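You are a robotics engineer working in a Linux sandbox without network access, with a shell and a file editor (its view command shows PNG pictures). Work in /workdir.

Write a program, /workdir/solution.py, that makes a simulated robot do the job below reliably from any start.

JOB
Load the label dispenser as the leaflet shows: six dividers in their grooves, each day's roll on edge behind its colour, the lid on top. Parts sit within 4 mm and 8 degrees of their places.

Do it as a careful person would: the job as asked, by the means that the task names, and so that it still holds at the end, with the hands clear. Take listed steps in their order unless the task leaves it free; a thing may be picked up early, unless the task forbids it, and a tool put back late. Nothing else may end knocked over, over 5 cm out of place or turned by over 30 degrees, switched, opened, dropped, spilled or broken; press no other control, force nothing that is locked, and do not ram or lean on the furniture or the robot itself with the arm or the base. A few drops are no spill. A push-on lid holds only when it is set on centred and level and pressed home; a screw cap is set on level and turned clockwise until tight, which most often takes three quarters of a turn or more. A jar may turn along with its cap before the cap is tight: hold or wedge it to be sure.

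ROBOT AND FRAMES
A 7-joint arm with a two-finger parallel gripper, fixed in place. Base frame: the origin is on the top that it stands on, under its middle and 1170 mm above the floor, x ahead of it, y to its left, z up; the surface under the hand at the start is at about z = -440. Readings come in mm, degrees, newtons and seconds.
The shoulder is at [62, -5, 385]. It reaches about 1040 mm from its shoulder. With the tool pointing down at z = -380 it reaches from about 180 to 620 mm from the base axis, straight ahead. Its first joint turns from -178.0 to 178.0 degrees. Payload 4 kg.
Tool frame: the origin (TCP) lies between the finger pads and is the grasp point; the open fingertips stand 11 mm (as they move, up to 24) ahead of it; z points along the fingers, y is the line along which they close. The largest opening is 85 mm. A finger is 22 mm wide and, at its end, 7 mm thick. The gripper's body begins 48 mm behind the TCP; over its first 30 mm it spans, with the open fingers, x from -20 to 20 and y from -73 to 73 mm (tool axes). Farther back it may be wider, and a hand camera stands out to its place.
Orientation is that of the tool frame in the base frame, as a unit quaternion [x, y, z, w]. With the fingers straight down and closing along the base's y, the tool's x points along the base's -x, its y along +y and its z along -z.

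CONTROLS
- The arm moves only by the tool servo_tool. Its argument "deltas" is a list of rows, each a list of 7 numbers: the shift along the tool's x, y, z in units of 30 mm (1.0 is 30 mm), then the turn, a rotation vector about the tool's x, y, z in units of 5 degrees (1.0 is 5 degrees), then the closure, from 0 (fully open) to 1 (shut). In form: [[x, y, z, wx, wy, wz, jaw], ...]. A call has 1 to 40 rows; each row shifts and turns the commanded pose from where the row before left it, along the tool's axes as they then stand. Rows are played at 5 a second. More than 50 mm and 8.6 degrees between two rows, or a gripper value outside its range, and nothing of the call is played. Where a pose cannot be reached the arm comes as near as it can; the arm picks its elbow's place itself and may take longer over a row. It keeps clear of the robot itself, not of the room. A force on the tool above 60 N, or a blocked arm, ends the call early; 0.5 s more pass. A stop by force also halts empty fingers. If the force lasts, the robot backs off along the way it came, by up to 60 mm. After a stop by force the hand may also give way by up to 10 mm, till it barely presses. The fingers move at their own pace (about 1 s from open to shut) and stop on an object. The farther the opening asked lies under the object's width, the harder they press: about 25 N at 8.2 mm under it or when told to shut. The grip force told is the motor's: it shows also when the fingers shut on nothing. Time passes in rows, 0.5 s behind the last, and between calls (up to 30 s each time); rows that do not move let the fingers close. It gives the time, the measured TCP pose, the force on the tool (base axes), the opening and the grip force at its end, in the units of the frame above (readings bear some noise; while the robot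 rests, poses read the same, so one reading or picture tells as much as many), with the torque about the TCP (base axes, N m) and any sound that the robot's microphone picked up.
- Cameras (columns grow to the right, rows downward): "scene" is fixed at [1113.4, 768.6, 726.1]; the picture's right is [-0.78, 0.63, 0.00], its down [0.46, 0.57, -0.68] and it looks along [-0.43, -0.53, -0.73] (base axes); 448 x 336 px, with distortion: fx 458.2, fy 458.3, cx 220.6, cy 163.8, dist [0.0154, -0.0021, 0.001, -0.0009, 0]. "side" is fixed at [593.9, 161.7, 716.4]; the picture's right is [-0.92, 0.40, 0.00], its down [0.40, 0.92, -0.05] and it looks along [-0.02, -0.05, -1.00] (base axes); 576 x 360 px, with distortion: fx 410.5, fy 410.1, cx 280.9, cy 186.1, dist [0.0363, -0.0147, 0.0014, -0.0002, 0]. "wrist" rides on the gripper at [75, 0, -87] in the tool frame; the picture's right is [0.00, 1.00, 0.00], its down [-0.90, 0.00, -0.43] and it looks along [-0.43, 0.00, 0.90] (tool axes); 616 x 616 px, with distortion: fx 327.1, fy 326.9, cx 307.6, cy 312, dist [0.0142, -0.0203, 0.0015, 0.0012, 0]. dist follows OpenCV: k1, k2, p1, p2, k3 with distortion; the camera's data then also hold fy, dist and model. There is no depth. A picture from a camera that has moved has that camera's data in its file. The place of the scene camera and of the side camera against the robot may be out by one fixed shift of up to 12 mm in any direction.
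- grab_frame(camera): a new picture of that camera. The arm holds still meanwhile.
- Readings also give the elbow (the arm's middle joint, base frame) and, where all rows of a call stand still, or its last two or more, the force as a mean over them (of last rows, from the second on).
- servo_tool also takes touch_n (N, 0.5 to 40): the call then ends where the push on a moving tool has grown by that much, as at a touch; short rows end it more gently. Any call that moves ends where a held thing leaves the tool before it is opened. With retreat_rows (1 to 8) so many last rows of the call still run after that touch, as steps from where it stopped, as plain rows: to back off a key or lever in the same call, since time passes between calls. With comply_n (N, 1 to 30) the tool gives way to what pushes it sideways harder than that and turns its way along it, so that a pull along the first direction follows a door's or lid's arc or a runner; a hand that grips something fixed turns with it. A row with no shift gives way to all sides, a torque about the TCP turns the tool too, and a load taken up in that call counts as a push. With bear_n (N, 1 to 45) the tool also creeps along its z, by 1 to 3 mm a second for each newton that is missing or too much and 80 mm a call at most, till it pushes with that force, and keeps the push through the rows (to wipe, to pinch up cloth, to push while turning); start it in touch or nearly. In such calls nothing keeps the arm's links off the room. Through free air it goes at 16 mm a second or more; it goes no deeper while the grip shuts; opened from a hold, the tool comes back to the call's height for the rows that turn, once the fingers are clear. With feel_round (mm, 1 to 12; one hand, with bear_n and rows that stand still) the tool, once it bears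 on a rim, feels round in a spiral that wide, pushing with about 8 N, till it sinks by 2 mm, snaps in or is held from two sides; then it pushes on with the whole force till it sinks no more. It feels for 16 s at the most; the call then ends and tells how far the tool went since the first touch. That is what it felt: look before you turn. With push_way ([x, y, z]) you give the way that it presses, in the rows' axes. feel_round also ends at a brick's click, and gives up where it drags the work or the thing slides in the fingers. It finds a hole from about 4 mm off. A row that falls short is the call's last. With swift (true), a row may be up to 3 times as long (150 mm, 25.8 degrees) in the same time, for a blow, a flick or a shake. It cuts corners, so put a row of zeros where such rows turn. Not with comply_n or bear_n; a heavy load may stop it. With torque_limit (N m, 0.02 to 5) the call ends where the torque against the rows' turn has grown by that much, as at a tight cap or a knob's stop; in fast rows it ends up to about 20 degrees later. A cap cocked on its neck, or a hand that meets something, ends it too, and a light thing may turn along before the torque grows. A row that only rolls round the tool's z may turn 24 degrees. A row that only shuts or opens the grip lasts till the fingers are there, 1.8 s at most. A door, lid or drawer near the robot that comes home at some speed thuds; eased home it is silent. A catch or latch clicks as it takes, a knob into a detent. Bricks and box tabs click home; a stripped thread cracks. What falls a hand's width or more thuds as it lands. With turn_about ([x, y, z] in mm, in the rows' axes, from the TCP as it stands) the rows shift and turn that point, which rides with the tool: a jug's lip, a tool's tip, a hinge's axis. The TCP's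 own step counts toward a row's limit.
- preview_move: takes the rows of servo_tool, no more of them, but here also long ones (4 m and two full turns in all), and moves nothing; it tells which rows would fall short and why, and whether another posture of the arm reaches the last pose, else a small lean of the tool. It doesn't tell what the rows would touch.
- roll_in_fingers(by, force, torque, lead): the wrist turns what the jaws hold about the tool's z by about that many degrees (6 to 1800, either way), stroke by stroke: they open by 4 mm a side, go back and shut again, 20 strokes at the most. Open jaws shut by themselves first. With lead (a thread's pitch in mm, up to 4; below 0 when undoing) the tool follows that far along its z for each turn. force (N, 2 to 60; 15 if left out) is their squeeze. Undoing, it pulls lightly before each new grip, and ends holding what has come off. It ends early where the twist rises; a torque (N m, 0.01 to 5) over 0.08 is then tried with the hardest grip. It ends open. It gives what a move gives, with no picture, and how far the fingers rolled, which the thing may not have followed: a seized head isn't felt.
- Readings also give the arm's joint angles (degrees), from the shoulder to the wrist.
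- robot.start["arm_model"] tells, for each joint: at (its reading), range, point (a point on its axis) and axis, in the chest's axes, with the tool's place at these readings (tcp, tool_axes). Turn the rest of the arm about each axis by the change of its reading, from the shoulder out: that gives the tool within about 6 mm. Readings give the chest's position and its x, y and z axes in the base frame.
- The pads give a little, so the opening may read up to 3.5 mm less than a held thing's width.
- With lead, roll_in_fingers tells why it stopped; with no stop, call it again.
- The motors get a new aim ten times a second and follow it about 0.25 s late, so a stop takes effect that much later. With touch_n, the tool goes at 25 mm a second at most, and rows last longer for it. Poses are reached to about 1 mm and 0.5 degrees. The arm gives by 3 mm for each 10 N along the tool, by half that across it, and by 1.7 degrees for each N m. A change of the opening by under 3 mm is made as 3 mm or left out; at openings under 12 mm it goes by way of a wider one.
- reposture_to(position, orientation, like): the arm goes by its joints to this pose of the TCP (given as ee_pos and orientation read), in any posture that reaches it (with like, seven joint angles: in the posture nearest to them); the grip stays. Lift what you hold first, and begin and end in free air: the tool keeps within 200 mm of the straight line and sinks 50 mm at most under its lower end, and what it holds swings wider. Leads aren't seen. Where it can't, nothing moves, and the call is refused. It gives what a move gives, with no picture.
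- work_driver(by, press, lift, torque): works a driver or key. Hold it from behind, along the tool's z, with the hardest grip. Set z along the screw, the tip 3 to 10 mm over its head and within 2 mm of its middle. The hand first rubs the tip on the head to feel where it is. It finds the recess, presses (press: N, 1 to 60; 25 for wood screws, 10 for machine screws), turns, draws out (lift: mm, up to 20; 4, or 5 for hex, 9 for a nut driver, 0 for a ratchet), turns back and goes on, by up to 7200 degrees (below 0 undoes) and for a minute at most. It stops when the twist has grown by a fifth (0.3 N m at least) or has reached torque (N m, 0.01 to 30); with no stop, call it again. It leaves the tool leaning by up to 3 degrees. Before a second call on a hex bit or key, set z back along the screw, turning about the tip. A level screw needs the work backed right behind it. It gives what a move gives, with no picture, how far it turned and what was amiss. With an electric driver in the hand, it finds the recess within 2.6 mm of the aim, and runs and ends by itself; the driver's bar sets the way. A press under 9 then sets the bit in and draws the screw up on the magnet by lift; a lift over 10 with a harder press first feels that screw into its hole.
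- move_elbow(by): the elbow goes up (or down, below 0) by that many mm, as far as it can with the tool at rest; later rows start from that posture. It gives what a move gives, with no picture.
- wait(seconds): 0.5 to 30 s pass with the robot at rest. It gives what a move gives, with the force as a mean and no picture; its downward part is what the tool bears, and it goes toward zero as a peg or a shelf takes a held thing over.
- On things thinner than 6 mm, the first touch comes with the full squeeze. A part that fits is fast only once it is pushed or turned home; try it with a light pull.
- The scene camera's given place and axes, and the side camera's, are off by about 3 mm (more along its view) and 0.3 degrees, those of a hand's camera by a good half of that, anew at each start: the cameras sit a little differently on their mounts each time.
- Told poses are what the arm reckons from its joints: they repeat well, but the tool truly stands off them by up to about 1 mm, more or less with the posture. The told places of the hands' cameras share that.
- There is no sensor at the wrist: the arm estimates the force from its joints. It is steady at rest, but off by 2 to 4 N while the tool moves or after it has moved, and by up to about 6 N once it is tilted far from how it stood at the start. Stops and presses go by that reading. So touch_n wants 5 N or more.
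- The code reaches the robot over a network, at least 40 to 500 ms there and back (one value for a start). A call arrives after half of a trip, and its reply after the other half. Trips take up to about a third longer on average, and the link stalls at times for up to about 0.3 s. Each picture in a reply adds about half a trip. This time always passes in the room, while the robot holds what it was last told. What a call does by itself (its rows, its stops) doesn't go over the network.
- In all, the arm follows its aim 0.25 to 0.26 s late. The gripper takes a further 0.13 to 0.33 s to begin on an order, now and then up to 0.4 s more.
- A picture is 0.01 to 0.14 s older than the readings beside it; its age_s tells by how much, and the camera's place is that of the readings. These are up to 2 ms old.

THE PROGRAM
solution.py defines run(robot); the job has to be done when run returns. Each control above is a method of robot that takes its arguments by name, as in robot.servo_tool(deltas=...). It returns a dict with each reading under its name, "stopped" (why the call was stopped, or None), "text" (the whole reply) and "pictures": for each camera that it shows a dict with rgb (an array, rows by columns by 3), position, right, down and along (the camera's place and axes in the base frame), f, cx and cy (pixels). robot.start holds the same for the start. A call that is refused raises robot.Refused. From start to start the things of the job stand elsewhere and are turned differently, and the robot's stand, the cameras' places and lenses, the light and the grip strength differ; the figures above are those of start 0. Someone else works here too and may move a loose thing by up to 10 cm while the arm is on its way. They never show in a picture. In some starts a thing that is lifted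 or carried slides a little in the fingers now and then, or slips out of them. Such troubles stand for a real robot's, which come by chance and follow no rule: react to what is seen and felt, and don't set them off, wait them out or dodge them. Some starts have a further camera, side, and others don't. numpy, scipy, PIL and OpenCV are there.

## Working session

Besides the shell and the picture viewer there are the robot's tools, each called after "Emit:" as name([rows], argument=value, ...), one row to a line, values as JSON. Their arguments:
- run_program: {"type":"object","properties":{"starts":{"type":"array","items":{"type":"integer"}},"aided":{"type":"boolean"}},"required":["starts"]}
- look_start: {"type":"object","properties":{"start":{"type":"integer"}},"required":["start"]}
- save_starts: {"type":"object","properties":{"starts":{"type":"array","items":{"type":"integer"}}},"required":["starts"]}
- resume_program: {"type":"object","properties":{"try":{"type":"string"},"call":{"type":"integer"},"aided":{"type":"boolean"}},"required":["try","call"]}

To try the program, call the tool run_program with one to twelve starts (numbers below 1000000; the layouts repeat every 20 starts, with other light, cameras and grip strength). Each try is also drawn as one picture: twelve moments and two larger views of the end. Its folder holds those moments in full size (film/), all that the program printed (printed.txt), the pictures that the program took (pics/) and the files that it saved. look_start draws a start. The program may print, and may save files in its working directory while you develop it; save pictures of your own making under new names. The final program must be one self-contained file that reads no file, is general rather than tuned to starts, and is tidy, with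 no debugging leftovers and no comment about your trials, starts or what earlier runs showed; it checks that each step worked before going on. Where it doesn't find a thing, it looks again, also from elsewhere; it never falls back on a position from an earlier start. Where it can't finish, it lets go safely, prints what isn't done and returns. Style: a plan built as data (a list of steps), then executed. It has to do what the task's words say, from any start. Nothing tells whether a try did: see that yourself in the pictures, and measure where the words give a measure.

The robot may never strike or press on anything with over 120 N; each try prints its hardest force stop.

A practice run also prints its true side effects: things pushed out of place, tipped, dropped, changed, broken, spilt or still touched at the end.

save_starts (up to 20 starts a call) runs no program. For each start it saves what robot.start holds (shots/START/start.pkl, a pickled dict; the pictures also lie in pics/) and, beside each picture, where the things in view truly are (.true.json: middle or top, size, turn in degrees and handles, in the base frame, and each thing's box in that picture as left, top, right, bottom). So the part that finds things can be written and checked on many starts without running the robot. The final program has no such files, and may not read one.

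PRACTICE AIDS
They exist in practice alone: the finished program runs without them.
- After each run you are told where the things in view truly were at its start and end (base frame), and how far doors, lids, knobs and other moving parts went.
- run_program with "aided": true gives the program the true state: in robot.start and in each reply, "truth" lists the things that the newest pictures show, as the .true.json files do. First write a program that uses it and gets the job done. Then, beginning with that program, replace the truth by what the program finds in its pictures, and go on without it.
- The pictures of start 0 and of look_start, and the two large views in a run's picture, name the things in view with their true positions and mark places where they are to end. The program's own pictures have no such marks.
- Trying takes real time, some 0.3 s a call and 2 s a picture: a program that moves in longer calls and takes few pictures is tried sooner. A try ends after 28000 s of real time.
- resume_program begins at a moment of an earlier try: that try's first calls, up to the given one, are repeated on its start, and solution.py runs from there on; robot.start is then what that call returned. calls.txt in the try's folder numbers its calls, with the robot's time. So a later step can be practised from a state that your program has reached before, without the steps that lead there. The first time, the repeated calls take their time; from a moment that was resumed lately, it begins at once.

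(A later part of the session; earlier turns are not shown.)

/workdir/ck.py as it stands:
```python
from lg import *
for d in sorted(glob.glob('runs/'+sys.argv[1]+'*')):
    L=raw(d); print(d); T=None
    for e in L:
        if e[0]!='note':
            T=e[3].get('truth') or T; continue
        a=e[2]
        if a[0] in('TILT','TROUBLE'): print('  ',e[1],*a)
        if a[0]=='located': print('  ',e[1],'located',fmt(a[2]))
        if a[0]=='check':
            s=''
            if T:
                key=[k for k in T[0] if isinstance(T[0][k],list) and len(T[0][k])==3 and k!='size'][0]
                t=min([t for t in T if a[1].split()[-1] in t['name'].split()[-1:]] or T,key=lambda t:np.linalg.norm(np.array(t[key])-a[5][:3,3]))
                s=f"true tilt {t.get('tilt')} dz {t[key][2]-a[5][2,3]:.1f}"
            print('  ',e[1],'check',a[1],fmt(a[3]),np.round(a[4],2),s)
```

Emit:
run_program(starts=[134,129,132,137,122,135,136,118])

```text
start 134: the program ran to its end; ended at 923 s after 470 calls; force stops 0; side effects: none; picture: runs/032_start134/film.png
truly, at the start (base frame, mm): label dispenser middle [585.0, 74.0, -405.0], turned 94.0 degrees; divider middle [483.0, 258.0, -404.0], turned 70.0 degrees; divider middle [494.0, 289.0, -404.0], turned 70.0 degrees; divider middle [505.0, 320.0, -404.0], turned 70.0 degrees; divider middle [516.0, 351.0, -404.0], turned 70.0 degrees; divider middle [528.0, 382.0, -404.0], turned 70.0 degrees; divider middle [539.0, 413.0, -404.0], turned 70.0 degrees; monday label roll middle [554.0, -116.0, -406.0], turned 3.0 degrees; tuesday label roll middle [560.0, -228.0, -406.0], turned 3.0 degrees; wednesday label roll middle [467.0, -149.0, -406.0], turned 3.0 degrees; thursday label roll middle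 [646.0, -195.0, -406.0], turned 3.0 degrees; friday label roll middle [557.0, -172.0, -406.0], turned 3.0 degrees; saturday label roll middle [470.0, -205.0, -406.0], turned 3.0 degrees; sunday label roll middle [643.0, -139.0, -406.0], turned 3.0 degrees; dispenser lid middle [466.0, 63.0, -422.0], turned 87.0 degrees
truly, at the end (base frame, mm): label dispenser middle [584.0, 74.0, -405.0], turned 95.0 degrees; divider middle [591.0, -6.0, -405.0], turned 95.0 degrees; divider middle [588.0, 26.0, -405.0], turned 94.0 degrees; divider middle [586.0, 58.0, -405.0], turned 95.0 degrees; divider middle [583.0, 90.0, -405.0], turned 95.0 degrees; divider middle [581.0, 122.0, -405.0], turned 95.0 degrees; divider middle [578.0, 154.0, -405.0], turned 95.0 degrees; monday label roll middle [592.0, -22.0, -407.0], turned 5.0 degrees; tuesday label roll middle [589.0, 10.0, -407.0], turned 5.0 degrees; wednesday label roll middle [586.0, 41.0, -407.0], turned 5.0 degrees; thursday label roll middle [584.0, 73.0, -407.0], turned -176.0 degrees; friday label roll middle [581.0, 104.0, -407.0], turned 4.0 degrees; saturday label roll middle [579.0, 139.0, -407.0], turned 4.0 degrees; sunday label roll middle [577.0, 168.0, -407.0], turned 4.0 degrees; dispenser lid middle [585.0, 74.0, -362.0], turned 94.0 degrees; roll cradle middle [557.0, -172.0, -435.0], turned 93.0 degrees
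Trying to stand divider 1 in its groove: the arm stopped: stopped in row 4: the held thing left the tool; the commanded pose is now the measured one
Trying to stand the Monday roll in its bay: the Monday roll does not sit in its place
The dispenser is loaded and its lid is on.

start 129: the program ran to its end; ended at 732 s after 379 calls; force stops 0; side effects: none; picture: runs/032_start129/film.png
truly, at the start (base frame, mm): label dispenser middle [593.0, 62.0, -405.0], turned 79.0 degrees; divider middle [552.0, 252.0, -404.0], turned 116.0 degrees; divider middle [537.0, 281.0, -404.0], turned 116.0 degrees; divider middle [523.0, 311.0, -404.0], turned 116.0 degrees; divider middle [508.0, 340.0, -404.0], turned 116.0 degrees; divider middle [494.0, 370.0, -404.0], turned 116.0 degrees; divider middle [479.0, 400.0, -404.0], turned 116.0 degrees; monday label roll middle [542.0, -127.0, -406.0], turned 3.0 degrees; tuesday label roll middle [548.0, -238.0, -406.0], turned 3.0 degrees; wednesday label roll middle [456.0, -160.0, -406.0], turned 3.0 degrees; thursday label roll middle [635.0, -205.0, -406.0], turned 3.0 degrees; friday label roll middle [545.0, -183.0, -406.0], turned 3.0 degrees; saturday label roll middle [459.0, -216.0, -406.0], turned 3.0 degrees; sunday label roll middle [631.0, -149.0, -406.0], turned 3.0 degrees; dispenser lid middle [461.0, 60.0, -422.0], turned 90.0 degrees
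truly, at the end (base frame, mm): label dispenser middle [593.0, 62.0, -405.0], turned 79.0 degrees; divider middle [579.0, -16.0, -405.0], turned 79.0 degrees; divider middle [584.0, 15.0, -405.0], turned 79.0 degrees; divider middle [590.0, 47.0, -405.0], turned 79.0 degrees; divider middle [596.0, 78.0, -405.0], turned 79.0 degrees; divider middle [602.0, 110.0, -405.0], turned 79.0 degrees; divider middle [608.0, 141.0, -405.0], turned 79.0 degrees; monday label roll middle [575.0, -32.0, -407.0], turned -11.0 degrees; tuesday label roll middle [581.0, 0.0, -407.0], turned -10.0 degrees; wednesday label roll middle [587.0, 31.0, -407.0], turned -10.0 degrees; thursday label roll middle [593.0, 62.0, -407.0], turned -11.0 degrees; friday label roll middle [598.0, 93.0, -408.0], turned -11.0 degrees; saturday label roll middle [604.0, 125.0, -407.0], turned -11.0 degrees; sunday label roll middle [610.0, 157.0, -407.0], turned -10.0 degrees; dispenser lid middle [593.0, 62.0, -362.0], turned 79.0 degrees; roll cradle middle [545.0, -183.0, -435.0], turned 93.0 degrees
The dispenser is loaded and its lid is on.

start 132: the program ran to its end; ended at 920 s after 356 calls; force stops 0; side effects: none; picture: runs/032_start132/film.png
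truly, at the start (base frame, mm): label dispenser middle [259.0, -193.0, 35.0], turned -89.0 degrees; divider middle [188.0, -388.0, 36.0], turned -90.0 degrees; divider middle [188.0, -421.0, 36.0], turned -90.0 degrees; divider middle [188.0, -454.0, 36.0], turned -90.0 degrees; divider middle [188.0, -487.0, 36.0], turned -90.0 degrees; divider middle [188.0, -520.0, 36.0], turned -90.0 degrees; divider middle [188.0, -553.0, 36.0], turned -90.0 degrees; monday label roll middle [265.0, -7.0, 34.0], turned 178.0 degrees; tuesday label roll middle [269.0, 105.0, 34.0], turned 178.0 degrees; wednesday label roll middle [354.0, 18.0, 34.0], turned 178.0 degrees; thursday label roll middle [180.0, 80.0, 34.0], turned 178.0 degrees; friday label roll middle [267.0, 49.0, 34.0], turned 178.0 degrees; saturday label roll middle [356.0, 74.0, 34.0], turned 178.0 degrees; sunday label roll middle [178.0, 24.0, 34.0], turned 178.0 degrees; dispenser lid middle [372.0, -270.0, 18.0], turned -90.0 degrees; leaflet middle [557.0, -194.0, 133.0], turned -87.0 degrees
truly, at the end (base frame, mm): label dispenser middle [259.0, -193.0, 35.0], turned -89.0 degrees; divider middle [258.0, -113.0, 35.0], turned -89.0 degrees; divider middle [258.0, -145.0, 35.0], turned -89.0 degrees; divider middle [259.0, -177.0, 35.0], turned -89.0 degrees; divider middle [291.0, -433.0, 30.0], turned -14.0 degrees; divider middle [188.0, -520.0, 36.0], turned -90.0 degrees; divider middle [188.0, -553.0, 36.0], turned -90.0 degrees; monday label roll middle [265.0, -7.0, 34.0], turned 178.0 degrees; tuesday label roll middle [269.0, 105.0, 34.0], turned 178.0 degrees; wednesday label roll middle [354.0, 18.0, 34.0], turned 178.0 degrees; thursday label roll middle [180.0, 80.0, 34.0], turned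 178.0 degrees; friday label roll middle [267.0, 49.0, 34.0], turned 178.0 degrees; saturday label roll middle [356.0, 74.0, 34.0], turned 178.0 degrees; sunday label roll middle [178.0, 24.0, 34.0], turned 178.0 degrees; dispenser lid middle [372.0, -270.0, 18.0], turned -90.0 degrees; divider holder middle [188.0, -471.0, 9.0], turned -90.0 degrees
Trying to stand divider 4 in its groove: the arm stopped: stopped in row 7: the held thing left the tool; the commanded pose is now the measured one
Trying to stand divider 4 in its groove: the arm stopped: stopped in row 6: the held thing left the tool; the commanded pose is now the measured one
Trying to stand divider 4 in its groove: the arm stopped: stopped in row 15: the held thing left the tool; the commanded pose is now the measured one
Trying to stand divider 4 in its groove: the arm stopped: out of reach
Trying to stand divider 4 in its groove: the arm stopped: out of reach
Trying to stand divider 4 in its groove: the arm stopped: out of reach
Trying to stand divider 4 in its groove: the arm stopped: out of reach
Trying to stand divider 4 in its groove: the arm stopped: out of reach
Trying to stand divider 4 in its groove: the arm stopped: out of reach
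Trying to stand divider 4 in its groove: the arm stopped: out of reach
Not done: stand divider 4 in its groove; stand divider 5 in its groove; stand divider 6 in its groove; stand the Monday roll in its bay; stand the Tuesday roll in its bay; stand the Wednesday roll in its bay; stand the Thursday roll in its bay; stand the Friday roll in its bay; stand the Saturday roll in its bay; stand the Sunday roll in its bay; put the lid on; take the hand clear.

start 137: the program ran to its end; ended at 964 s after 463 calls; force stops 0; side effects: none; picture: runs/032_start137/film.png
truly, at the start (base frame, mm): label dispenser middle [567.0, 43.0, -405.0], turned 91.0 degrees; divider middle [501.0, 252.0, -404.0], turned 86.0 degrees; divider middle [503.0, 285.0, -404.0], turned 86.0 degrees; divider middle [506.0, 318.0, -404.0], turned 86.0 degrees; divider middle [508.0, 351.0, -404.0], turned 86.0 degrees; divider middle [510.0, 384.0, -404.0], turned 86.0 degrees; divider middle [512.0, 417.0, -404.0], turned 86.0 degrees; monday label roll middle [532.0, -129.0, -406.0], turned 9.0 degrees; tuesday label roll middle [549.0, -240.0, -406.0], turned 9.0 degrees; wednesday label roll middle [449.0, -171.0, -406.0], turned 9.0 degrees; thursday label roll middle [632.0, -199.0, -406.0], turned 9.0 degrees; friday label roll middle [540.0, -185.0, -406.0], turned 9.0 degrees; saturday label roll middle [458.0, -226.0, -406.0], turned 9.0 degrees; sunday label roll middle [623.0, -143.0, -406.0], turned 9.0 degrees; dispenser lid middle [461.0, 60.0, -422.0], turned 90.0 degrees
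truly, at the end (base frame, mm): label dispenser middle [567.0, 41.0, -405.0], turned 91.0 degrees; divider middle [569.0, -39.0, -405.0], turned 91.0 degrees; divider middle [568.0, -7.0, -405.0], turned 91.0 degrees; divider middle [568.0, 25.0, -405.0], turned 91.0 degrees; divider middle [566.0, 57.0, -405.0], turned 91.0 degrees; divider middle [566.0, 89.0, -405.0], turned 91.0 degrees; divider middle [565.0, 121.0, -405.0], turned 91.0 degrees; monday label roll middle [569.0, -55.0, -407.0], turned 1.0 degrees; tuesday label roll middle [568.0, -23.0, -407.0], turned 1.0 degrees; wednesday label roll middle [567.0, 10.0, -407.0], turned 1.0 degrees; thursday label roll middle [567.0, 42.0, -407.0], turned 1.0 degrees; friday label roll middle [566.0, 74.0, -407.0], turned 1.0 degrees; saturday label roll middle [566.0, 105.0, -407.0], turned 1.0 degrees; sunday label roll middle [565.0, 136.0, -407.0], turned 1.0 degrees; dispenser lid middle [567.0, 41.0, -362.0], turned 91.0 degrees; roll cradle middle [540.0, -185.0, -435.0], turned 99.0 degrees
Trying to stand the Tuesday roll in its bay: the Tuesday roll does not sit in its place
Trying to stand the Friday roll in its bay: the Friday roll does not sit in its place
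The dispenser is loaded and its lid is on.

start 122: the program ran to its end; ended at 865 s after 447 calls; force stops 0; side effects: none; picture: runs/032_start122/film.png
truly, at the start (base frame, mm): label dispenser middle [623.0, 63.0, -405.0], turned 92.0 degrees; divider middle [588.0, 259.0, -404.0], turned 126.0 degrees; divider middle [569.0, 286.0, -404.0], turned 126.0 degrees; divider middle [550.0, 313.0, -404.0], turned 126.0 degrees; divider middle [530.0, 340.0, -404.0], turned 126.0 degrees; divider middle [511.0, 366.0, -404.0], turned 126.0 degrees; divider middle [492.0, 393.0, -404.0], turned 126.0 degrees; monday label roll middle [524.0, -107.0, -406.0], turned 2.0 degrees; tuesday label roll middle [527.0, -219.0, -406.0], turned 2.0 degrees; wednesday label roll middle [437.0, -137.0, -406.0], turned 2.0 degrees; thursday label roll middle [614.0, -188.0, -406.0], turned 2.0 degrees; friday label roll middle [526.0, -163.0, -406.0], turned 2.0 degrees; saturday label roll middle [438.0, -193.0, -406.0], turned 2.0 degrees; sunday label roll middle [613.0, -132.0, -406.0], turned 2.0 degrees; dispenser lid middle [478.0, 78.0, -422.0], turned 94.0 degrees
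truly, at the end (base frame, mm): label dispenser middle [623.0, 62.0, -405.0], turned 92.0 degrees; divider middle [627.0, -18.0, -405.0], turned 93.0 degrees; divider middle [625.0, 14.0, -405.0], turned 93.0 degrees; divider middle [624.0, 46.0, -405.0], turned 92.0 degrees; divider middle [623.0, 79.0, -405.0], turned 92.0 degrees; divider middle [621.0, 110.0, -405.0], turned 92.0 degrees; divider middle [620.0, 142.0, -405.0], turned 92.0 degrees; monday label roll middle [627.0, -34.0, -407.0], turned 2.0 degrees; tuesday label roll middle [625.0, -1.0, -408.0], turned 2.0 degrees; wednesday label roll middle [624.0, 30.0, -408.0], turned 3.0 degrees; thursday label roll middle [623.0, 63.0, -407.0], turned 3.0 degrees; friday label roll middle [621.0, 94.0, -408.0], turned 2.0 degrees; saturday label roll middle [620.0, 126.0, -408.0], turned 2.0 degrees; sunday label roll middle [619.0, 158.0, -408.0], turned 2.0 degrees; dispenser lid middle [624.0, 63.0, -362.0], turned 92.0 degrees; roll cradle middle [526.0, -163.0, -435.0], turned 92.0 degrees
truly, parts that move: syrup pump slides from 0 (shut) to 35 (open) mm: -0 at the start, -0 to -0 on the way, -0 at the end
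Trying to stand the Tuesday roll in its bay: the Tuesday roll does not sit in its place
Trying to stand the Friday roll in its bay: the Friday roll does not sit in its place
The dispenser is loaded and its lid is on.

start 135: the program ran to its end; ended at 829 s after 429 calls; force stops 0; side effects: none; picture: runs/032_start135/film.png
truly, at the start (base frame, mm): label dispenser middle [589.0, 45.0, -405.0], turned 98.0 degrees; divider middle [491.0, 244.0, -404.0], turned 94.0 degrees; divider middle [489.0, 277.0, -404.0], turned 94.0 degrees; divider middle [487.0, 310.0, -404.0], turned 94.0 degrees; divider middle [485.0, 343.0, -404.0], turned 94.0 degrees; divider middle [483.0, 376.0, -404.0], turned 94.0 degrees; divider middle [481.0, 409.0, -404.0], turned 94.0 degrees; monday label roll middle [589.0, -119.0, -406.0], turned -3.0 degrees; tuesday label roll middle [583.0, -231.0, -406.0], turned -3.0 degrees; wednesday label roll middle [499.0, -142.0, -406.0], turned -3.0 degrees; thursday label roll middle [672.0, -207.0, -406.0], turned -3.0 degrees; friday label roll middle [586.0, -175.0, -406.0], turned -3.0 degrees; saturday label roll middle [496.0, -198.0, -406.0], turned -3.0 degrees; sunday label roll middle [675.0, -152.0, -406.0], turned -3.0 degrees; dispenser lid middle [459.0, 46.0, -422.0], turned 87.0 degrees; syrup pump middle [5.0, 410.0, 15.0], slid to -0.0 (shut 0.0, open 35.0)
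truly, at the end (base frame, mm): label dispenser middle [586.0, 45.0, -405.0], turned 99.0 degrees; divider middle [599.0, -34.0, -405.0], turned 99.0 degrees; divider middle [594.0, -3.0, -405.0], turned 99.0 degrees; divider middle [588.0, 29.0, -405.0], turned 99.0 degrees; divider middle [583.0, 60.0, -405.0], turned 99.0 degrees; divider middle [577.0, 92.0, -405.0], turned 99.0 degrees; divider middle [573.0, 124.0, -405.0], turned 99.0 degrees; monday label roll middle [601.0, -50.0, -407.0], turned 9.0 degrees; tuesday label roll middle [596.0, -18.0, -407.0], turned 9.0 degrees; wednesday label roll middle [591.0, 13.0, -407.0], turned 9.0 degrees; thursday label roll middle [586.0, 46.0, -407.0], turned -171.0 degrees; friday label roll middle [581.0, 76.0, -407.0], turned 9.0 degrees; saturday label roll middle [575.0, 108.0, -407.0], turned 9.0 degrees; sunday label roll middle [571.0, 138.0, -407.0], turned -172.0 degrees; dispenser lid middle [586.0, 45.0, -362.0], turned 99.0 degrees; roll cradle middle [586.0, -175.0, -435.0], turned 87.0 degrees
truly, parts that move: syrup pump slides from 0 (shut) to 35 (open) mm: -0 at the start, -0 to -0 on the way, -0 at the end
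Trying to stand the Thursday roll in its bay: the Thursday roll does not sit in its place
The dispenser is loaded and its lid is on.

start 136: the program ran to its end; ended at 935 s after 469 calls; force stops 0; side effects: none; picture: runs/032_start136/film.png
truly, at the start (base frame, mm): label dispenser middle [604.0, 62.0, -405.0], turned 84.0 degrees; divider middle [566.0, 256.0, -404.0], turned 117.0 degrees; divider middle [551.0, 286.0, -404.0], turned 117.0 degrees; divider middle [536.0, 316.0, -404.0], turned 117.0 degrees; divider middle [521.0, 345.0, -404.0], turned 117.0 degrees; divider middle [507.0, 375.0, -404.0], turned 117.0 degrees; divider middle [492.0, 404.0, -404.0], turned 117.0 degrees; monday label roll middle [520.0, -106.0, -406.0], turned 1.0 degrees; tuesday label roll middle [521.0, -218.0, -406.0], turned 1.0 degrees; wednesday label roll middle [432.0, -135.0, -406.0], turned 1.0 degrees; thursday label roll middle [609.0, -189.0, -406.0], turned 1.0 degrees; friday label roll middle [520.0, -162.0, -406.0], turned 1.0 degrees; saturday label roll middle [433.0, -191.0, -406.0], turned 1.0 degrees; sunday label roll middle [608.0, -133.0, -406.0], turned 1.0 degrees; dispenser lid middle [463.0, 84.0, -422.0], turned 86.0 degrees
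truly, at the end (base frame, mm): label dispenser middle [604.0, 62.0, -405.0], turned 84.0 degrees; divider middle [596.0, -18.0, -405.0], turned 84.0 degrees; divider middle [600.0, 14.0, -405.0], turned 84.0 degrees; divider middle [603.0, 45.0, -405.0], turned 84.0 degrees; divider middle [606.0, 77.0, -405.0], turned 84.0 degrees; divider middle [609.0, 109.0, -405.0], turned 84.0 degrees; divider middle [613.0, 141.0, -405.0], turned 83.0 degrees; monday label roll middle [594.0, -34.0, -408.0], turned -6.0 degrees; tuesday label roll middle [597.0, -2.0, -407.0], turned -6.0 degrees; wednesday label roll middle [601.0, 30.0, -407.0], turned -6.0 degrees; thursday label roll middle [604.0, 61.0, -408.0], turned -6.0 degrees; friday label roll middle [608.0, 91.0, -408.0], turned 174.0 degrees; saturday label roll middle [611.0, 125.0, -407.0], turned -7.0 degrees; sunday label roll middle [615.0, 158.0, -408.0], turned 174.0 degrees; dispenser lid middle [605.0, 62.0, -362.0], turned 84.0 degrees; roll cradle middle [520.0, -162.0, -435.0], turned 91.0 degrees
Trying to stand divider 3 in its groove: the divider does not sit in its place
Trying to stand the Thursday roll in its bay: the Thursday roll does not sit in its place
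The dispenser is loaded and its lid is on.

start 118: the program ran to its end; ended at 2699 s after 1221 calls; force stops 0; side effects: none; picture: runs/032_start118/film.png
truly, at the start (base frame, mm): label dispenser middle [627.0, 69.0, -405.0], turned 83.0 degrees; divider middle [513.0, 240.0, -404.0], turned 107.0 degrees; divider middle [503.0, 272.0, -404.0], turned 107.0 degrees; divider middle [494.0, 303.0, -404.0], turned 107.0 degrees; divider middle [484.0, 335.0, -404.0], turned 107.0 degrees; divider middle [475.0, 367.0, -404.0], turned 107.0 degrees; divider middle [466.0, 398.0, -404.0], turned 107.0 degrees; monday label roll middle [532.0, -99.0, -406.0], turned 0.0 degrees; tuesday label roll middle [533.0, -211.0, -406.0], turned 0.0 degrees; wednesday label roll middle [444.0, -127.0, -406.0], turned 0.0 degrees; thursday label roll middle [621.0, -183.0, -406.0], turned 0.0 degrees; friday label roll middle [532.0, -155.0, -406.0], turned 0.0 degrees; saturday label roll middle [445.0, -183.0, -406.0], turned 0.0 degrees; sunday label roll middle [620.0, -127.0, -406.0], turned 0.0 degrees; dispenser lid middle [471.0, 62.0, -422.0], turned 85.0 degrees
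truly, at the end (base frame, mm): label dispenser middle [625.0, 64.0, -405.0], turned 83.0 degrees; divider middle [617.0, -15.0, -405.0], turned 84.0 degrees; divider middle [620.0, 16.0, -405.0], turned 83.0 degrees; divider middle [623.0, 48.0, -405.0], turned 83.0 degrees; divider middle [627.0, 80.0, -405.0], turned 83.0 degrees; divider middle [631.0, 112.0, -405.0], turned 83.0 degrees; divider middle [634.0, 144.0, -405.0], turned 83.0 degrees; monday label roll middle [614.0, -30.0, -407.0], turned -7.0 degrees; tuesday label roll middle [618.0, 0.0, -407.0], turned 174.0 degrees; wednesday label roll middle [621.0, 32.0, -407.0], turned -6.0 degrees; thursday label roll middle [625.0, 64.0, -407.0], turned 173.0 degrees; friday label roll middle [629.0, 97.0, -407.0], turned -7.0 degrees; saturday label roll middle [633.0, 128.0, -407.0], turned -7.0 degrees; sunday label roll middle [636.0, 161.0, -407.0], turned -7.0 degrees; dispenser lid middle [626.0, 65.0, -362.0], turned 83.0 degrees; roll cradle middle [533.0, -155.0, -435.0], turned 90.0 degrees
Trying to stand divider 1 in its groove: the divider does not sit in its place
Trying to stand divider 1 in its groove: the divider does not sit in its place
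Trying to stand divider 1 in its groove: the divider does not sit in its place
Trying to stand divider 1 in its groove: the divider does not sit in its place
Trying to stand the Monday roll in its bay: the Monday roll does not sit in its place
Trying to stand the Tuesday roll in its bay: the Tuesday roll does not sit in its place
Trying to stand the Friday roll in its bay: the Friday roll does not sit in its place
Trying to stand the Saturday roll in its bay: the Saturday roll does not sit in its place
Trying to put the lid on: the lid had to be looked for
Trying to put the lid on: the lid does not sit in its place
Trying to put the lid on: the lid is not to be seen
Trying to put the lid on: the lid is not to be seen
Trying to put the lid on: the lid is not to be seen
Trying to put the lid on: the lid is not to be seen
Trying to put the lid on: the lid is not to be seen
Trying to put the lid on: the lid is not to be seen
Trying to put the lid on: the lid is not to be seen
Trying to put the lid on: the lid is not to be seen
Not done: put the lid on; take the hand clear.
```

```bash
cd /workdir && python ck.py 032 | cut -c1-150 | grep -v "out of reach"
```

```text
runs/032_start118
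   110 check divider [-0.1, 2.4, 1.7, -1.1, -0.2, -0.1] [0.44 0.41] 
   110 TROUBLE the divider does not sit in its place
   167 located [618.0, -12.7, -405.6, 2.0, -2.9, 83.2]
   194 check divider [-0.0, 1.3, -0.0, -1.1, -3.7, -0.3] [0.32 0.51] 
   194 TROUBLE the divider does not sit in its place
   267 located [614.6, -17.2, -400.8, -4.0, -10.4, 78.5]
   284 check divider [-0.5, 0.9, 0.9, -0.3, -3.6, -0.2] [0.31 0.51] 
   284 TROUBLE the divider does not sit in its place
   329 located [615.8, -14.8, -402.3, -4.6, -8.2, 86.5]
   349 check divider [-0.6, 0.7, -0.3, -0.6, -3.8, -0.4] [0.32 0.47] 
   349 TROUBLE the divider does not sit in its place
   405 located [614.7, -16.5, -398.9, -11.3, -16.0, 81.6]
   433 check divider [-0.1, 2.5, 1.3, -1.1, -0.2, -0.3] [0.55 0.48] 
   458 check divider [-0.2, 2.4, 1.3, -1.9, -0.1, -0.1] [0.46 0.39] 
   488 check divider [-0.1, 1.0, 1.1, 1.0, -0.2, -0.3] [0.54 0.46] 
   513 check divider [0.0, 1.1, 0.7, 1.0, -0.1, -0.3] [0.49 0.43] 
   543 check divider [-0.2, 0.3, 0.4, 0.4, -0.1, -0.3] [0.53 0.42] 
   586 check divider [0.0, 0.7, -0.8, -0.3, 0.2, -0.0] [0.56 0.42] 
   610 check Monday roll [1.9, 0.4, 0.2, -0.0, -3.4, -0.0] [0.86 0.83] 
   610 TROUBLE the Monday roll does not sit in its place
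   642 located [614.7, -32.9, -405.7, -2.9, 3.2, 84.0]
   668 check Tuesday roll [0.4, 0.4, 1.5, -0.0, -0.7, 0.2] [0.74 0.77] 
   668 TROUBLE the Tuesday roll does not sit in its place
   699 located [618.8, -1.5, -405.2, -3.4, 3.8, 82.8]
   727 located [386.2, 324.0, -413.3, -1.7, 6.4, 29.7]
   747 check Tuesday roll [-0.8, 0.0, 0.7, -0.0, 0.5, 0.0] [0.74 0.51] 
   773 check Wednesday roll [-0.6, 0.3, 1.4, -0.0, -0.2, 0.1] [0.86 0.8 ] 
   798 check Thursday roll [-0.1, -0.9, 0.8, 0.0, -0.5, -0.2] [0.79 0.73] 
   822 check Friday roll [0.0, 0.5, 1.9, 0.0, 0.4, -0.2] [0.76 0.76] 
   822 TROUBLE the Friday roll does not sit in its place
   853 located [630.1, 92.7, -407.4, -3.8, 4.2, 83.8]
   882 check Saturday roll [-0.2, 0.4, 2.7, 0.0, -0.5, -0.1] [0.78 0.76] 
   882 TROUBLE the Saturday roll does not sit in its place
   916 located [634.5, 126.5, -406.8, 0.4, -0.4, 81.6]
   945 check Sunday roll [-1.5, -0.2, -1.5, 0.0, 3.6, 0.2] [0.74 0.58] 
   956 TROUBLE the lid had to be looked for
   980 check lid [-0.8, -0.8, -3.7, 0.6, -0.5, -0.1] [0.65 0.67] 
   980 TROUBLE the lid does not sit in its place
   1011 TROUBLE the lid is not to be seen
   1041 TROUBLE the lid is not to be seen
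   1071 TROUBLE the lid is not to be seen
   1101 TROUBLE the lid is not to be seen
   1131 TROUBLE the lid is not to be seen
   1161 TROUBLE the lid is not to be seen
   1191 TROUBLE the lid is not to be seen
   1221 TROUBLE the lid is not to be seen
runs/032_start122
   49 check divider [-0.1, -0.8, 0.6, 0.5, -0.2, -0.1] [0.67 0.48] 
   79 check divider [-0.2, 0.2, 0.6, 1.0, -0.2, -0.0] [0.66 0.48] 
   109 check divider [-0.5, -1.0, 0.7, -0.0, 0.1, -0.0] [0.68 0.49] 
   134 check divider [1.2, -0.3, -0.5, 0.5, 1.1, 0.0] [0.65 0.48] 
   159 check divider [-0.1, -0.4, 0.5, 0.6, -0.0, -0.1] [0.67 0.49] 
   184 check divider [0.1, -0.4, -0.4, 0.7, 0.1, -0.0] [0.7 0.5] 
   208 check Monday roll [-0.2, 0.1, 0.5, -0.0, -0.6, -0.0] [0.85 0.81] 
   231 check Tuesday roll [2.0, 0.4, 1.1, 0.0, -3.1, 0.2] [0.77 0.77] 
   231 TROUBLE the Tuesday roll does not sit in its place
   263 located [625.1, -2.1, -408.3, -1.1, 1.0, 93.4]
   289 check Wednesday roll [-0.2, 0.0, 0.7, 0.0, -0.1, 0.2] [0.85 0.82] 
   314 check Thursday roll [0.1, -0.2, 0.8, -0.0, -0.2, 0.2] [0.86 0.81] 
   337 check Friday roll [-1.4, 0.0, 1.2, 0.0, -0.2, 0.2] [0.85 0.82] 
   337 TROUBLE the Friday roll does not sit in its place
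   369 located [621.1, 92.8, -408.4, -0.4, 0.4, 93.1]
   396 check Saturday roll [-1.4, -0.1, 1.6, 0.0, -0.5, 0.2] [0.83 0.79] 
   423 check Sunday roll [-0.9, -0.3, 0.6, -0.0, -0.0, 0.2] [0.83 0.78] 
   447 check lid [-0.2, -0.8, -0.3, 0.2, -0.1, 0.1] [0.77 0.42] 
runs/032_start129
   50 check divider [0.7, -0.2, -0.7, -0.3, 0.1, -0.2] [0.79 0.57] 
   75 check divider [-0.3, 0.3, 0.2, 0.7, 0.0, -0.2] [0.71 0.6 ] 
   100 check divider [0.2, -0.6, 0.1, -0.2, -0.0, -0.2] [0.75 0.55] 
   125 check divider [0.6, 0.2, -0.2, -0.1, -0.2, -0.0] [0.74 0.57] 
   150 check divider [0.1, -0.2, -0.0, -0.1, 0.0, -0.2] [0.73 0.53] 
   175 check divider [0.3, 0.2, -0.4, 0.5, 0.2, 0.0] [0.74 0.53] 
   199 check Monday roll [2.3, 0.2, -0.2, -0.0, -4.0, 0.0] [0.86 0.82] 
   223 check Tuesday roll [2.8, 0.8, 1.0, -0.0, -4.1, -0.1] [0.82 0.77] 
   247 check Wednesday roll [-0.1, 0.3, 0.9, -0.0, -0.3, 0.1] [0.89 0.82] 
   275 check Thursday roll [0.1, -0.2, 0.6, 0.0, -0.7, 0.0] [0.85 0.81] 
   302 check Friday roll [0.0, 0.3, 0.2, -0.0, -0.7, 0.2] [0.86 0.49] 
   329 check Saturday roll [-0.2, 0.5, 0.5, 0.0, -0.7, -0.1] [0.87 0.81] 
   358 check Sunday roll [-0.5, -0.3, -0.3, -0.0, 0.0, 0.3] [0.84 0.66] 
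   379 check lid [0.2, -0.7, -0.7, 0.5, -0.5, -0.1] [0.82 0.48] 
runs/032_start132
   60 check divider [-0.1, 0.2, -0.1, -0.2, 0.0, 0.2] [0.67 0.47] 
   87 check divider [-0.4, 0.0, 0.4, 0.1, 0.1, 0.3] [0.65 0.46] 
   123 check divider [0.2, -0.2, -0.5, 0.3, 0.2, 0.4] [0.66 0.47] 
   136 TROUBLE the arm stopped: stopped in row 7: the held thing left the tool; the commanded pose is now the measured one
   173 located [207.4, -339.4, 4.4, -58.7, 78.7, 54.0]
   206 located [381.1, -468.3, 0.7, 110.8, 29.1, -110.8]
   216 TROUBLE the arm stopped: stopped in row 6: the held thing left the tool; the commanded pose is now the measured one
   248 located [385.3, -473.6, 1.5, 22.2, -88.0, 22.2]
   263 TROUBLE the arm stopped: stopped in row 15: the held thing left the tool; the commanded pose is now the measured one
   297 located [333.9, -625.0, 7.8, 50.9, 70.6, -64.0]
   329 located [342.5, -467.9, 1.0, 110.5, 29.5, -110.5]
runs/032_start134
   38 TROUBLE the arm stopped: stopped in row 4: the held thing left the tool; the commanded pose is now the measured one
   70 located [484.4, 256.8, -405.0, -0.4, 0.6, 70.0]
   93 check divider [0.9, 0.0, -0.0, -0.2, -0.5, -0.2] [0.65 0.45] 
   120 check divider [0.4, -0.1, 0.3, 0.2, -0.3, -0.2] [0.63 0.5 ] 
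   147 check divider [0.4, -0.1, 0.6, 0.1, -0.2, 0.0] [0.65 0.52] 
   176 check divider [0.3, -0.3, 0.2, 0.2, -0.2, -0.1] [0.68 0.51] 
   205 check divider [0.8, -0.4, -0.7, 0.4, -0.0, 0.2] [0.65 0.52] 
   234 check divider [0.5, -0.2, -0.7, 0.2, 0.2, -0.0] [0.61 0.53] 
   258 check Monday roll [1.1, 0.4, 0.6, -0.0, -3.4, 0.1] [0.81 0.78] 
   258 TROUBLE the Monday roll does not sit in its place
   289 located [591.0, -21.6, -405.5, 0.8, -0.8, 94.8]
   315 check Tuesday roll [1.5, 0.4, 1.9, -0.0, -3.8, -0.2] [0.8  0.76] 
   338 check Wednesday roll [1.4, 0.3, 1.7, 0.0, -3.7, -0.3] [0.8  0.76] 
   366 check Thursday roll [0.0, -1.3, 0.2, -0.0, -1.0, -0.1] [0.75 0.69] 
   392 check Friday roll [0.8, 0.4, 0.3, -0.0, -0.1, -0.3] [0.65 0.51] 
   418 check Saturday roll [0.1, 0.3, 3.4, -0.0, -0.4, 0.2] [0.82 0.78] 
   446 check Sunday roll [3.2, -0.8, -0.6, 0.0, -4.4, 0.3] [0.67 0.51] 
   470 check lid [0.3, 0.2, -0.5, 0.1, 0.2, 0.1] [0.71 0.46] 
runs/032_start135
   50 check divider [0.2, -0.2, -0.4, -0.1, -0.4, -0.1] [0.72 0.51] 
   77 check divider [-0.2, -0.3, 0.1, -0.3, -0.2, 0.0] [0.73 0.54] 
   109 check divider [-0.2, 0.4, 0.3, -0.3, -0.2, -0.0] [0.74 0.58] 
   136 check divider [0.2, 0.2, -0.5, -0.4, -0.1, 0.0] [0.7  0.55] 
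   168 check divider [-0.1, 0.8, -0.7, 0.2, 0.0, -0.0] [0.71 0.59] 
   197 check divider [0.2, 0.3, -0.8, -0.4, 0.2, -0.2] [0.73 0.57] 
   221 check Monday roll [1.0, 0.4, 0.1, -0.0, -3.6, 0.0] [0.87 0.84] 
   244 check Tuesday roll [0.5, 0.6, 1.4, 0.0, -0.7, 0.0] [0.82 0.79] 
   267 check Wednesday roll [-0.4, 0.3, 1.0, -0.0, -0.4, -0.0] [0.89 0.84] 
   295 check Thursday roll [-0.0, 0.2, 1.5, -0.0, 0.3, -0.3] [0.81 0.78] 
   295 TROUBLE the Thursday roll does not sit in its place
   326 located [589.2, 45.0, -408.4, -0.6, 0.5, 98.7]
   352 check Friday roll [-0.6, 0.5, 0.6, 0.0, -0.4, 0.1] [0.87 0.82] 
   377 check Saturday roll [0.0, 0.4, 1.0, -0.0, -0.6, 0.0] [0.88 0.84] 
   405 check Sunday roll [2.6, -0.8, -0.9, 0.0, -4.6, 0.7] [0.73 0.57] 
   429 check lid [0.9, -0.4, -0.5, -0.4, -0.1, 0.2] [0.81 0.46] 
runs/032_start136
   49 check divider [0.2, 0.4, -0.2, 0.6, -0.2, -0.3] [0.69 0.55] 
   74 check divider [-0.1, -0.3, 0.1, 0.4, -0.0, -0.2] [0.65 0.5 ] 
   109 check divider [-0.2, 1.6, 4.4, -0.6, -2.2, 0.9] [0.   0.72] 
   109 TROUBLE the divider does not sit in its place
   140 located [598.2, 45.1, -398.1, -6.9, -9.7, 83.4]
   157 check divider [-0.2, -0.4, 0.7, -0.2, -0.2, 0.0] [0.66 0.47] 
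   182 check divider [0.1, 0.5, -0.0, 0.9, -0.0, -0.1] [0.65 0.5 ] 
   212 check divider [0.1, 0.2, -0.5, 0.3, 0.1, -0.1] [0.64 0.5 ] 
   237 check divider [0.2, 0.1, -0.9, 0.7, 0.3, -0.4] [0.71 0.52] 
   261 check Monday roll [-0.1, 0.9, 0.3, -0.0, -0.6, -0.0] [0.84 0.8 ] 
   284 check Tuesday roll [2.2, 0.7, 1.2, -0.0, -4.0, -0.2] [0.81 0.78] 
   309 check Wednesday roll [0.3, 0.5, 0.8, -0.0, -0.5, 0.0] [0.87 0.82] 
   333 check Thursday roll [-0.9, 0.3, 0.8, -0.0, -0.3, -0.0] [0.83 0.81] 
   333 TROUBLE the Thursday roll does not sit in its place
   364 located [603.4, 60.3, -408.7, -0.1, 0.1, 84.2]
   391 check Friday roll [-0.2, -0.1, -0.5, -0.0, 0.2, -0.2] [0.69 0.49] 
   417 check Saturday roll [-0.9, 0.4, 1.3, 0.0, -0.4, -0.2] [0.83 0.8 ] 
   445 check Sunday roll [0.2, -0.5, -1.2, -0.0, 0.2, 0.0] [0.83 0.67] 
   469 check lid [0.1, -0.7, -1.7, -0.0, -0.9, 0.1] [0.74 0.4 ] 
runs/032_start137
   51 check divider [0.1, 0.3, 0.2, -0.2, -0.3, -0.2] [0.66 0.54] 
   78 check divider [-0.2, 0.5, -0.3, 0.8, -0.2, 0.1] [0.64 0.51] 
   105 check divider [-0.2, -0.3, 0.7, 0.2, -0.2, -0.1] [0.64 0.49] 
   132 check divider [1.2, 0.8, 0.2, 0.4, 2.6, -0.0] [0.69 0.47] 
   161 check divider [0.6, 0.4, -0.3, -0.6, 0.1, -0.1] [0.71 0.59] 
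   190 check divider [0.2, -0.1, -0.2, -0.6, 0.2, 0.1] [0.63 0.51] 
   214 check Monday roll [0.2, 0.5, 1.2, -0.0, -2.0, -0.2] [0.86 0.81] 
   237 check Tuesday roll [0.2, 0.7, 1.4, -0.0, -1.4, 0.0] [0.8  0.78] 
   237 TROUBLE the Tuesday roll does not sit in its place
   270 located [568.6, -23.8, -407.9, -0.5, 0.5, 91.8]
   296 check Wednesday roll [1.3, 0.5, 0.4, -0.0, -2.0, -0.1] [0.88 0.79] 
   324 check Thursday roll [1.6, -0.3, -0.0, 0.0, -2.3, 0.1] [0.86 0.77] 
   351 check Friday roll [1.4, 0.4, 0.8, -0.0, -1.1, -0.0] [0.78 0.76] 
   351 TROUBLE the Friday roll does not sit in its place
   384 located [566.3, 74.0, -408.4, 0.1, -0.1, 91.3]
   411 check Saturday roll [1.5, 0.4, 1.4, -0.0, -3.4, -0.2] [0.84 0.8 ] 
   439 check Sunday roll [1.6, 0.2, -0.5, -0.0, -1.4, 0.2] [0.61 0.56] 
   463 check lid [0.3, -0.4, -0.8, -1.2, -0.2, 0.2] [0.76 0.55] 
```

```bash
cd /workdir && python lg.py 032/132 105 360 | grep -v " track \| refine \| sighting " | cut -c1-260
```

```text
105 held divider [0.0, 0.0, 0.0, 0.0, 0.0, 0.0] [259.3, -176.2, 70.6, 0.0, 0.1, -88.9] [0.0, 0.0, -0.2, 0.0, 0.0, 0.0]
107 seat divider [0 0] 16.47 [-1.90 -1.70 1.90]
110 held divider [0.0, 0.0, 0.0, 0.0, 0.0, 0.0] [260.8, -176.4, 71.5, 0.0, 0.1, -88.9] [0.0, 0.1, -0.2, 0.2, -0.0, 0.0]
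112 seat divider [0 1.10] 16.82 [-1.30 0.20 0.00]
115 held divider [0.0, 0.0, 0.0, 0.0, 0.0, 0.0] [259.2, -176.4, 71.4, -0.0, 0.1, -88.9] [0.0, 0.0, 0.0, 0.0, 0.0, 0.0]
117 seat divider [0 -1.10] -0.09 [-1.20 -2.10 1.10]
123 check divider <0.70 n276 [258.4, -176.9, 33.7, -88.7]> [0.2, -0.2, -0.5, 0.3, 0.2, 0.4] [0.66 0.47] [258.6, -176.7, 34.2, 0.0, 0.0, -89.1]
123 step stand divider 4 in its groove
130 part divider <0.83 n280 [187.0, -487.5, 34.4, -89.8]>
132 down 0.54
133 gripped 2.70
136 >> stopped in row 7: the held thing left the tool; the commanded pose is now the measured one []
136 TROUBLE the arm stopped: stopped in row 7: the held thing left the tool; the commanded pose is now the measured one
136 step stand divider 4 in its groove
173 located divider [207.4, -339.4, 4.4, -58.7, 78.7, 54.0] [[dispenser [259.1, -192.8, -0.8, 0.0, 0.0, -89.1]] [tray [266.7, 48.2, -0.6, -0.0, -0.0, -92.0]] [Thursday roll [179.7, 79.2, 32.9, -0.0, -0.0, -92.0]] [Sunday roll [177.8, 23.2, 32.9, -0.0, -0.0, -9
173 transfer divider 143.24 0 75.00 [209.5, -331.8, 18.9, -100.2, 136.8, 8.9] [379.1, -468.8, 0.7, 110.4, 29.6, -110.4] [373.0, -472.3, 15.7, 168.8, 45.2, -22.2]
179 down 0.71
180 gripped 74.90
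187 loose <0.65 n136 [378.3, -469.3, 35.9, -37.7]> [4.6, -0.5, 1.4, -0.7, 0.4, 0.4]
189 set down [-0.2, 0.5, 0.9, -0.0, -0.1, -0.2]
206 located divider [381.1, -468.3, 0.7, 110.8, 29.1, -110.8] [[dispenser [259.4, -193.3, -0.0, 0.0, 0.0, -89.0]] [tray [266.8, 48.2, -0.5, -0.0, -0.0, -92.4]] [Thursday roll [180.0, 79.8, 33.0, -0.0, -0.0, -92.4]] [Sunday roll [177.8, 23.9, 33.0, -0.0, -0.0, 
206 transfer divider 60.83 0 75.00 [383.3, -467.1, 17.0, -38.3, 145.7, 10.3] [379.1, -558.8, 29.2, 0.0, 0.0, -75.0] [374.9, -543.2, 26.7, 104.3, -80.0, 60.2]
212 down 0.69
213 ground [-0.1, -0.3, 2.8, -0.2, 0.1, -0.0] 3.91
215 gripped 74.90
216 >> stopped in row 6: the held thing left the tool; the commanded pose is now the measured one []
216 TROUBLE the arm stopped: stopped in row 6: the held thing left the tool; the commanded pose is now the measured one
216 step stand divider 4 in its groove
248 located divider [385.3, -473.6, 1.5, 22.2, -88.0, 22.2] [[dispenser [259.5, -193.4, 0.0, 0.0, 0.0, -89.0]] [tray [267.2, 47.6, 0.1, -0.0, -0.0, -92.3]] [Thursday roll [180.5, 79.2, 33.6, -0.0, -0.0, -92.3]] [Sunday roll [178.2, 23.2, 33.6, -0.0, -0.0, -92.
248 transfer divider 60.83 0 75.00 [387.6, -472.4, 17.7, -36.9, 146.0, 9.9] [397.5, -577.4, 30.0, 0.0, 0.0, 120.0] [389.4, -563.4, 27.5, 117.0, -67.6, 67.6]
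254 down 0.50
255 ground [-0.2, -0.7, 3.6, -0.2, -0.2, -0.1] 3.91
257 gripped 74.90
263 >> stopped in row 15: the held thing left the tool; the commanded pose is now the measured one []
263 TROUBLE the arm stopped: stopped in row 15: the held thing left the tool; the commanded pose is now the measured one
263 step stand divider 4 in its groove
297 located divider [333.9, -625.0, 7.8, 50.9, 70.6, -64.0] [[dispenser [259.1, -192.4, -0.5, 0.0, 0.0, -89.2]] [tray [266.6, 49.0, 0.2, -0.0, -0.0, -92.0]] [Thursday roll [179.6, 80.1, 33.7, -0.0, -0.0, -92.0]] [Sunday roll [177.6, 24.2, 33.7, -0.0, -0.0, -92
297 transfer divider 159.85 0 75.00 [332.1, -614.9, 21.4, 128.0, -97.9, 23.8] [343.1, -468.4, 1.0, 110.4, 29.6, -110.4] [350.0, -464.4, 16.0, 42.8, -159.8, 5.6]
302 down 0.41
303 gripped 74.90
310 loose <0.89 n126 [341.9, -469.1, 38.9, 28.7]> [2.1, 0.0, 1.7, 0.1, 1.2, 0.2]
312 set down [0.3, -0.1, 0.3, -0.0, -0.0, -0.1]
329 located divider [342.5, -467.9, 1.0, 110.5, 29.5, -110.5] [[dispenser [259.0, -193.0, -0.6, 0.0, 0.0, -89.0]] [tray [266.9, 47.1, 0.1, -0.0, -0.0, -92.4]] [Thursday roll [180.1, 78.7, 33.6, -0.0, -0.0, -92.4]] [Sunday roll [177.8, 22.8, 33.6, -0.0, -0.0, -
329 transfer divider 62.07 0 75.00 [340.6, -468.9, 17.3, -151.3, -40.4, -62.7] [289.1, -432.4, 29.5, 0.0, 0.0, 165.0] [304.8, -436.6, 31.6, -159.8, 21.0, 66.2]
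335 down 0.37
336 ground [0.8, 0.2, 4.0, 0.2, -0.0, -0.0] 3.91
338 gripped 74.90
345 loose <0.62 n103 [288.1, -432.2, 69.7, 164.0]> [1.9, 0.1, 0.6, -0.6, 0.3, -1.2]
347 set down [-0.2, 0.2, -0.0, 0.2, -0.0, -0.0]
350 >> None ['out of reach, approached as far as the arm can: row 8 (row 8: joint 6 at its end (1 is at the shoulder); short by 22.0 mm and 0.0 degrees)']
350 TROUBLE the arm stopped: out of reach
350 step stand divider 4 in its groove
351 >> None ['out of reach, approached as far as the arm can: row 3 (row 3: joint 6 at its end (1 is at the shoulder); short by 23.0 mm and 1.0 degrees)']
351 TROUBLE the arm stopped: out of reach
351 step stand divider 4 in its groove
352 >> None ['out of reach, approached as far as the arm can: row 2 (row 2: joint 6 at its end (1 is at the shoulder); short by 9.0 mm and 0.0 degrees)']
352 TROUBLE the arm stopped: out of reach
352 step stand divider 4 in its groove
353 >> None ['out of reach, approached as far as the arm can: row 2 (row 2: joint 6 at its end (1 is at the shoulder); short by 18.0 mm and 1.0 degrees)']
353 TROUBLE the arm stopped: out of reach
353 step stand divider 4 in its groove
354 >> None ['out of reach, approached as far as the arm can: row 2 (row 2: joint 6 at its end (1 is at the shoulder); short by 18.0 mm and 0.0 degrees)']
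354 TROUBLE the arm stopped: out of reach
354 step stand divider 4 in its groove
355 >> None ['out of reach, approached as far as the arm can: row 1 (row 1: joint 6 at its end (1 is at the shoulder); short by 4.0 mm and 0.0 degrees)']
355 TROUBLE the arm stopped: out of reach
355 step stand divider 4 in its groove
356 >> None ['out of reach, approached as far as the arm can: row 1 (row 1: joint 6 at its end (1 is at the shoulder); short by 4.0 mm and 0.0 degrees)']
356 TROUBLE the arm stopped: out of reach
```

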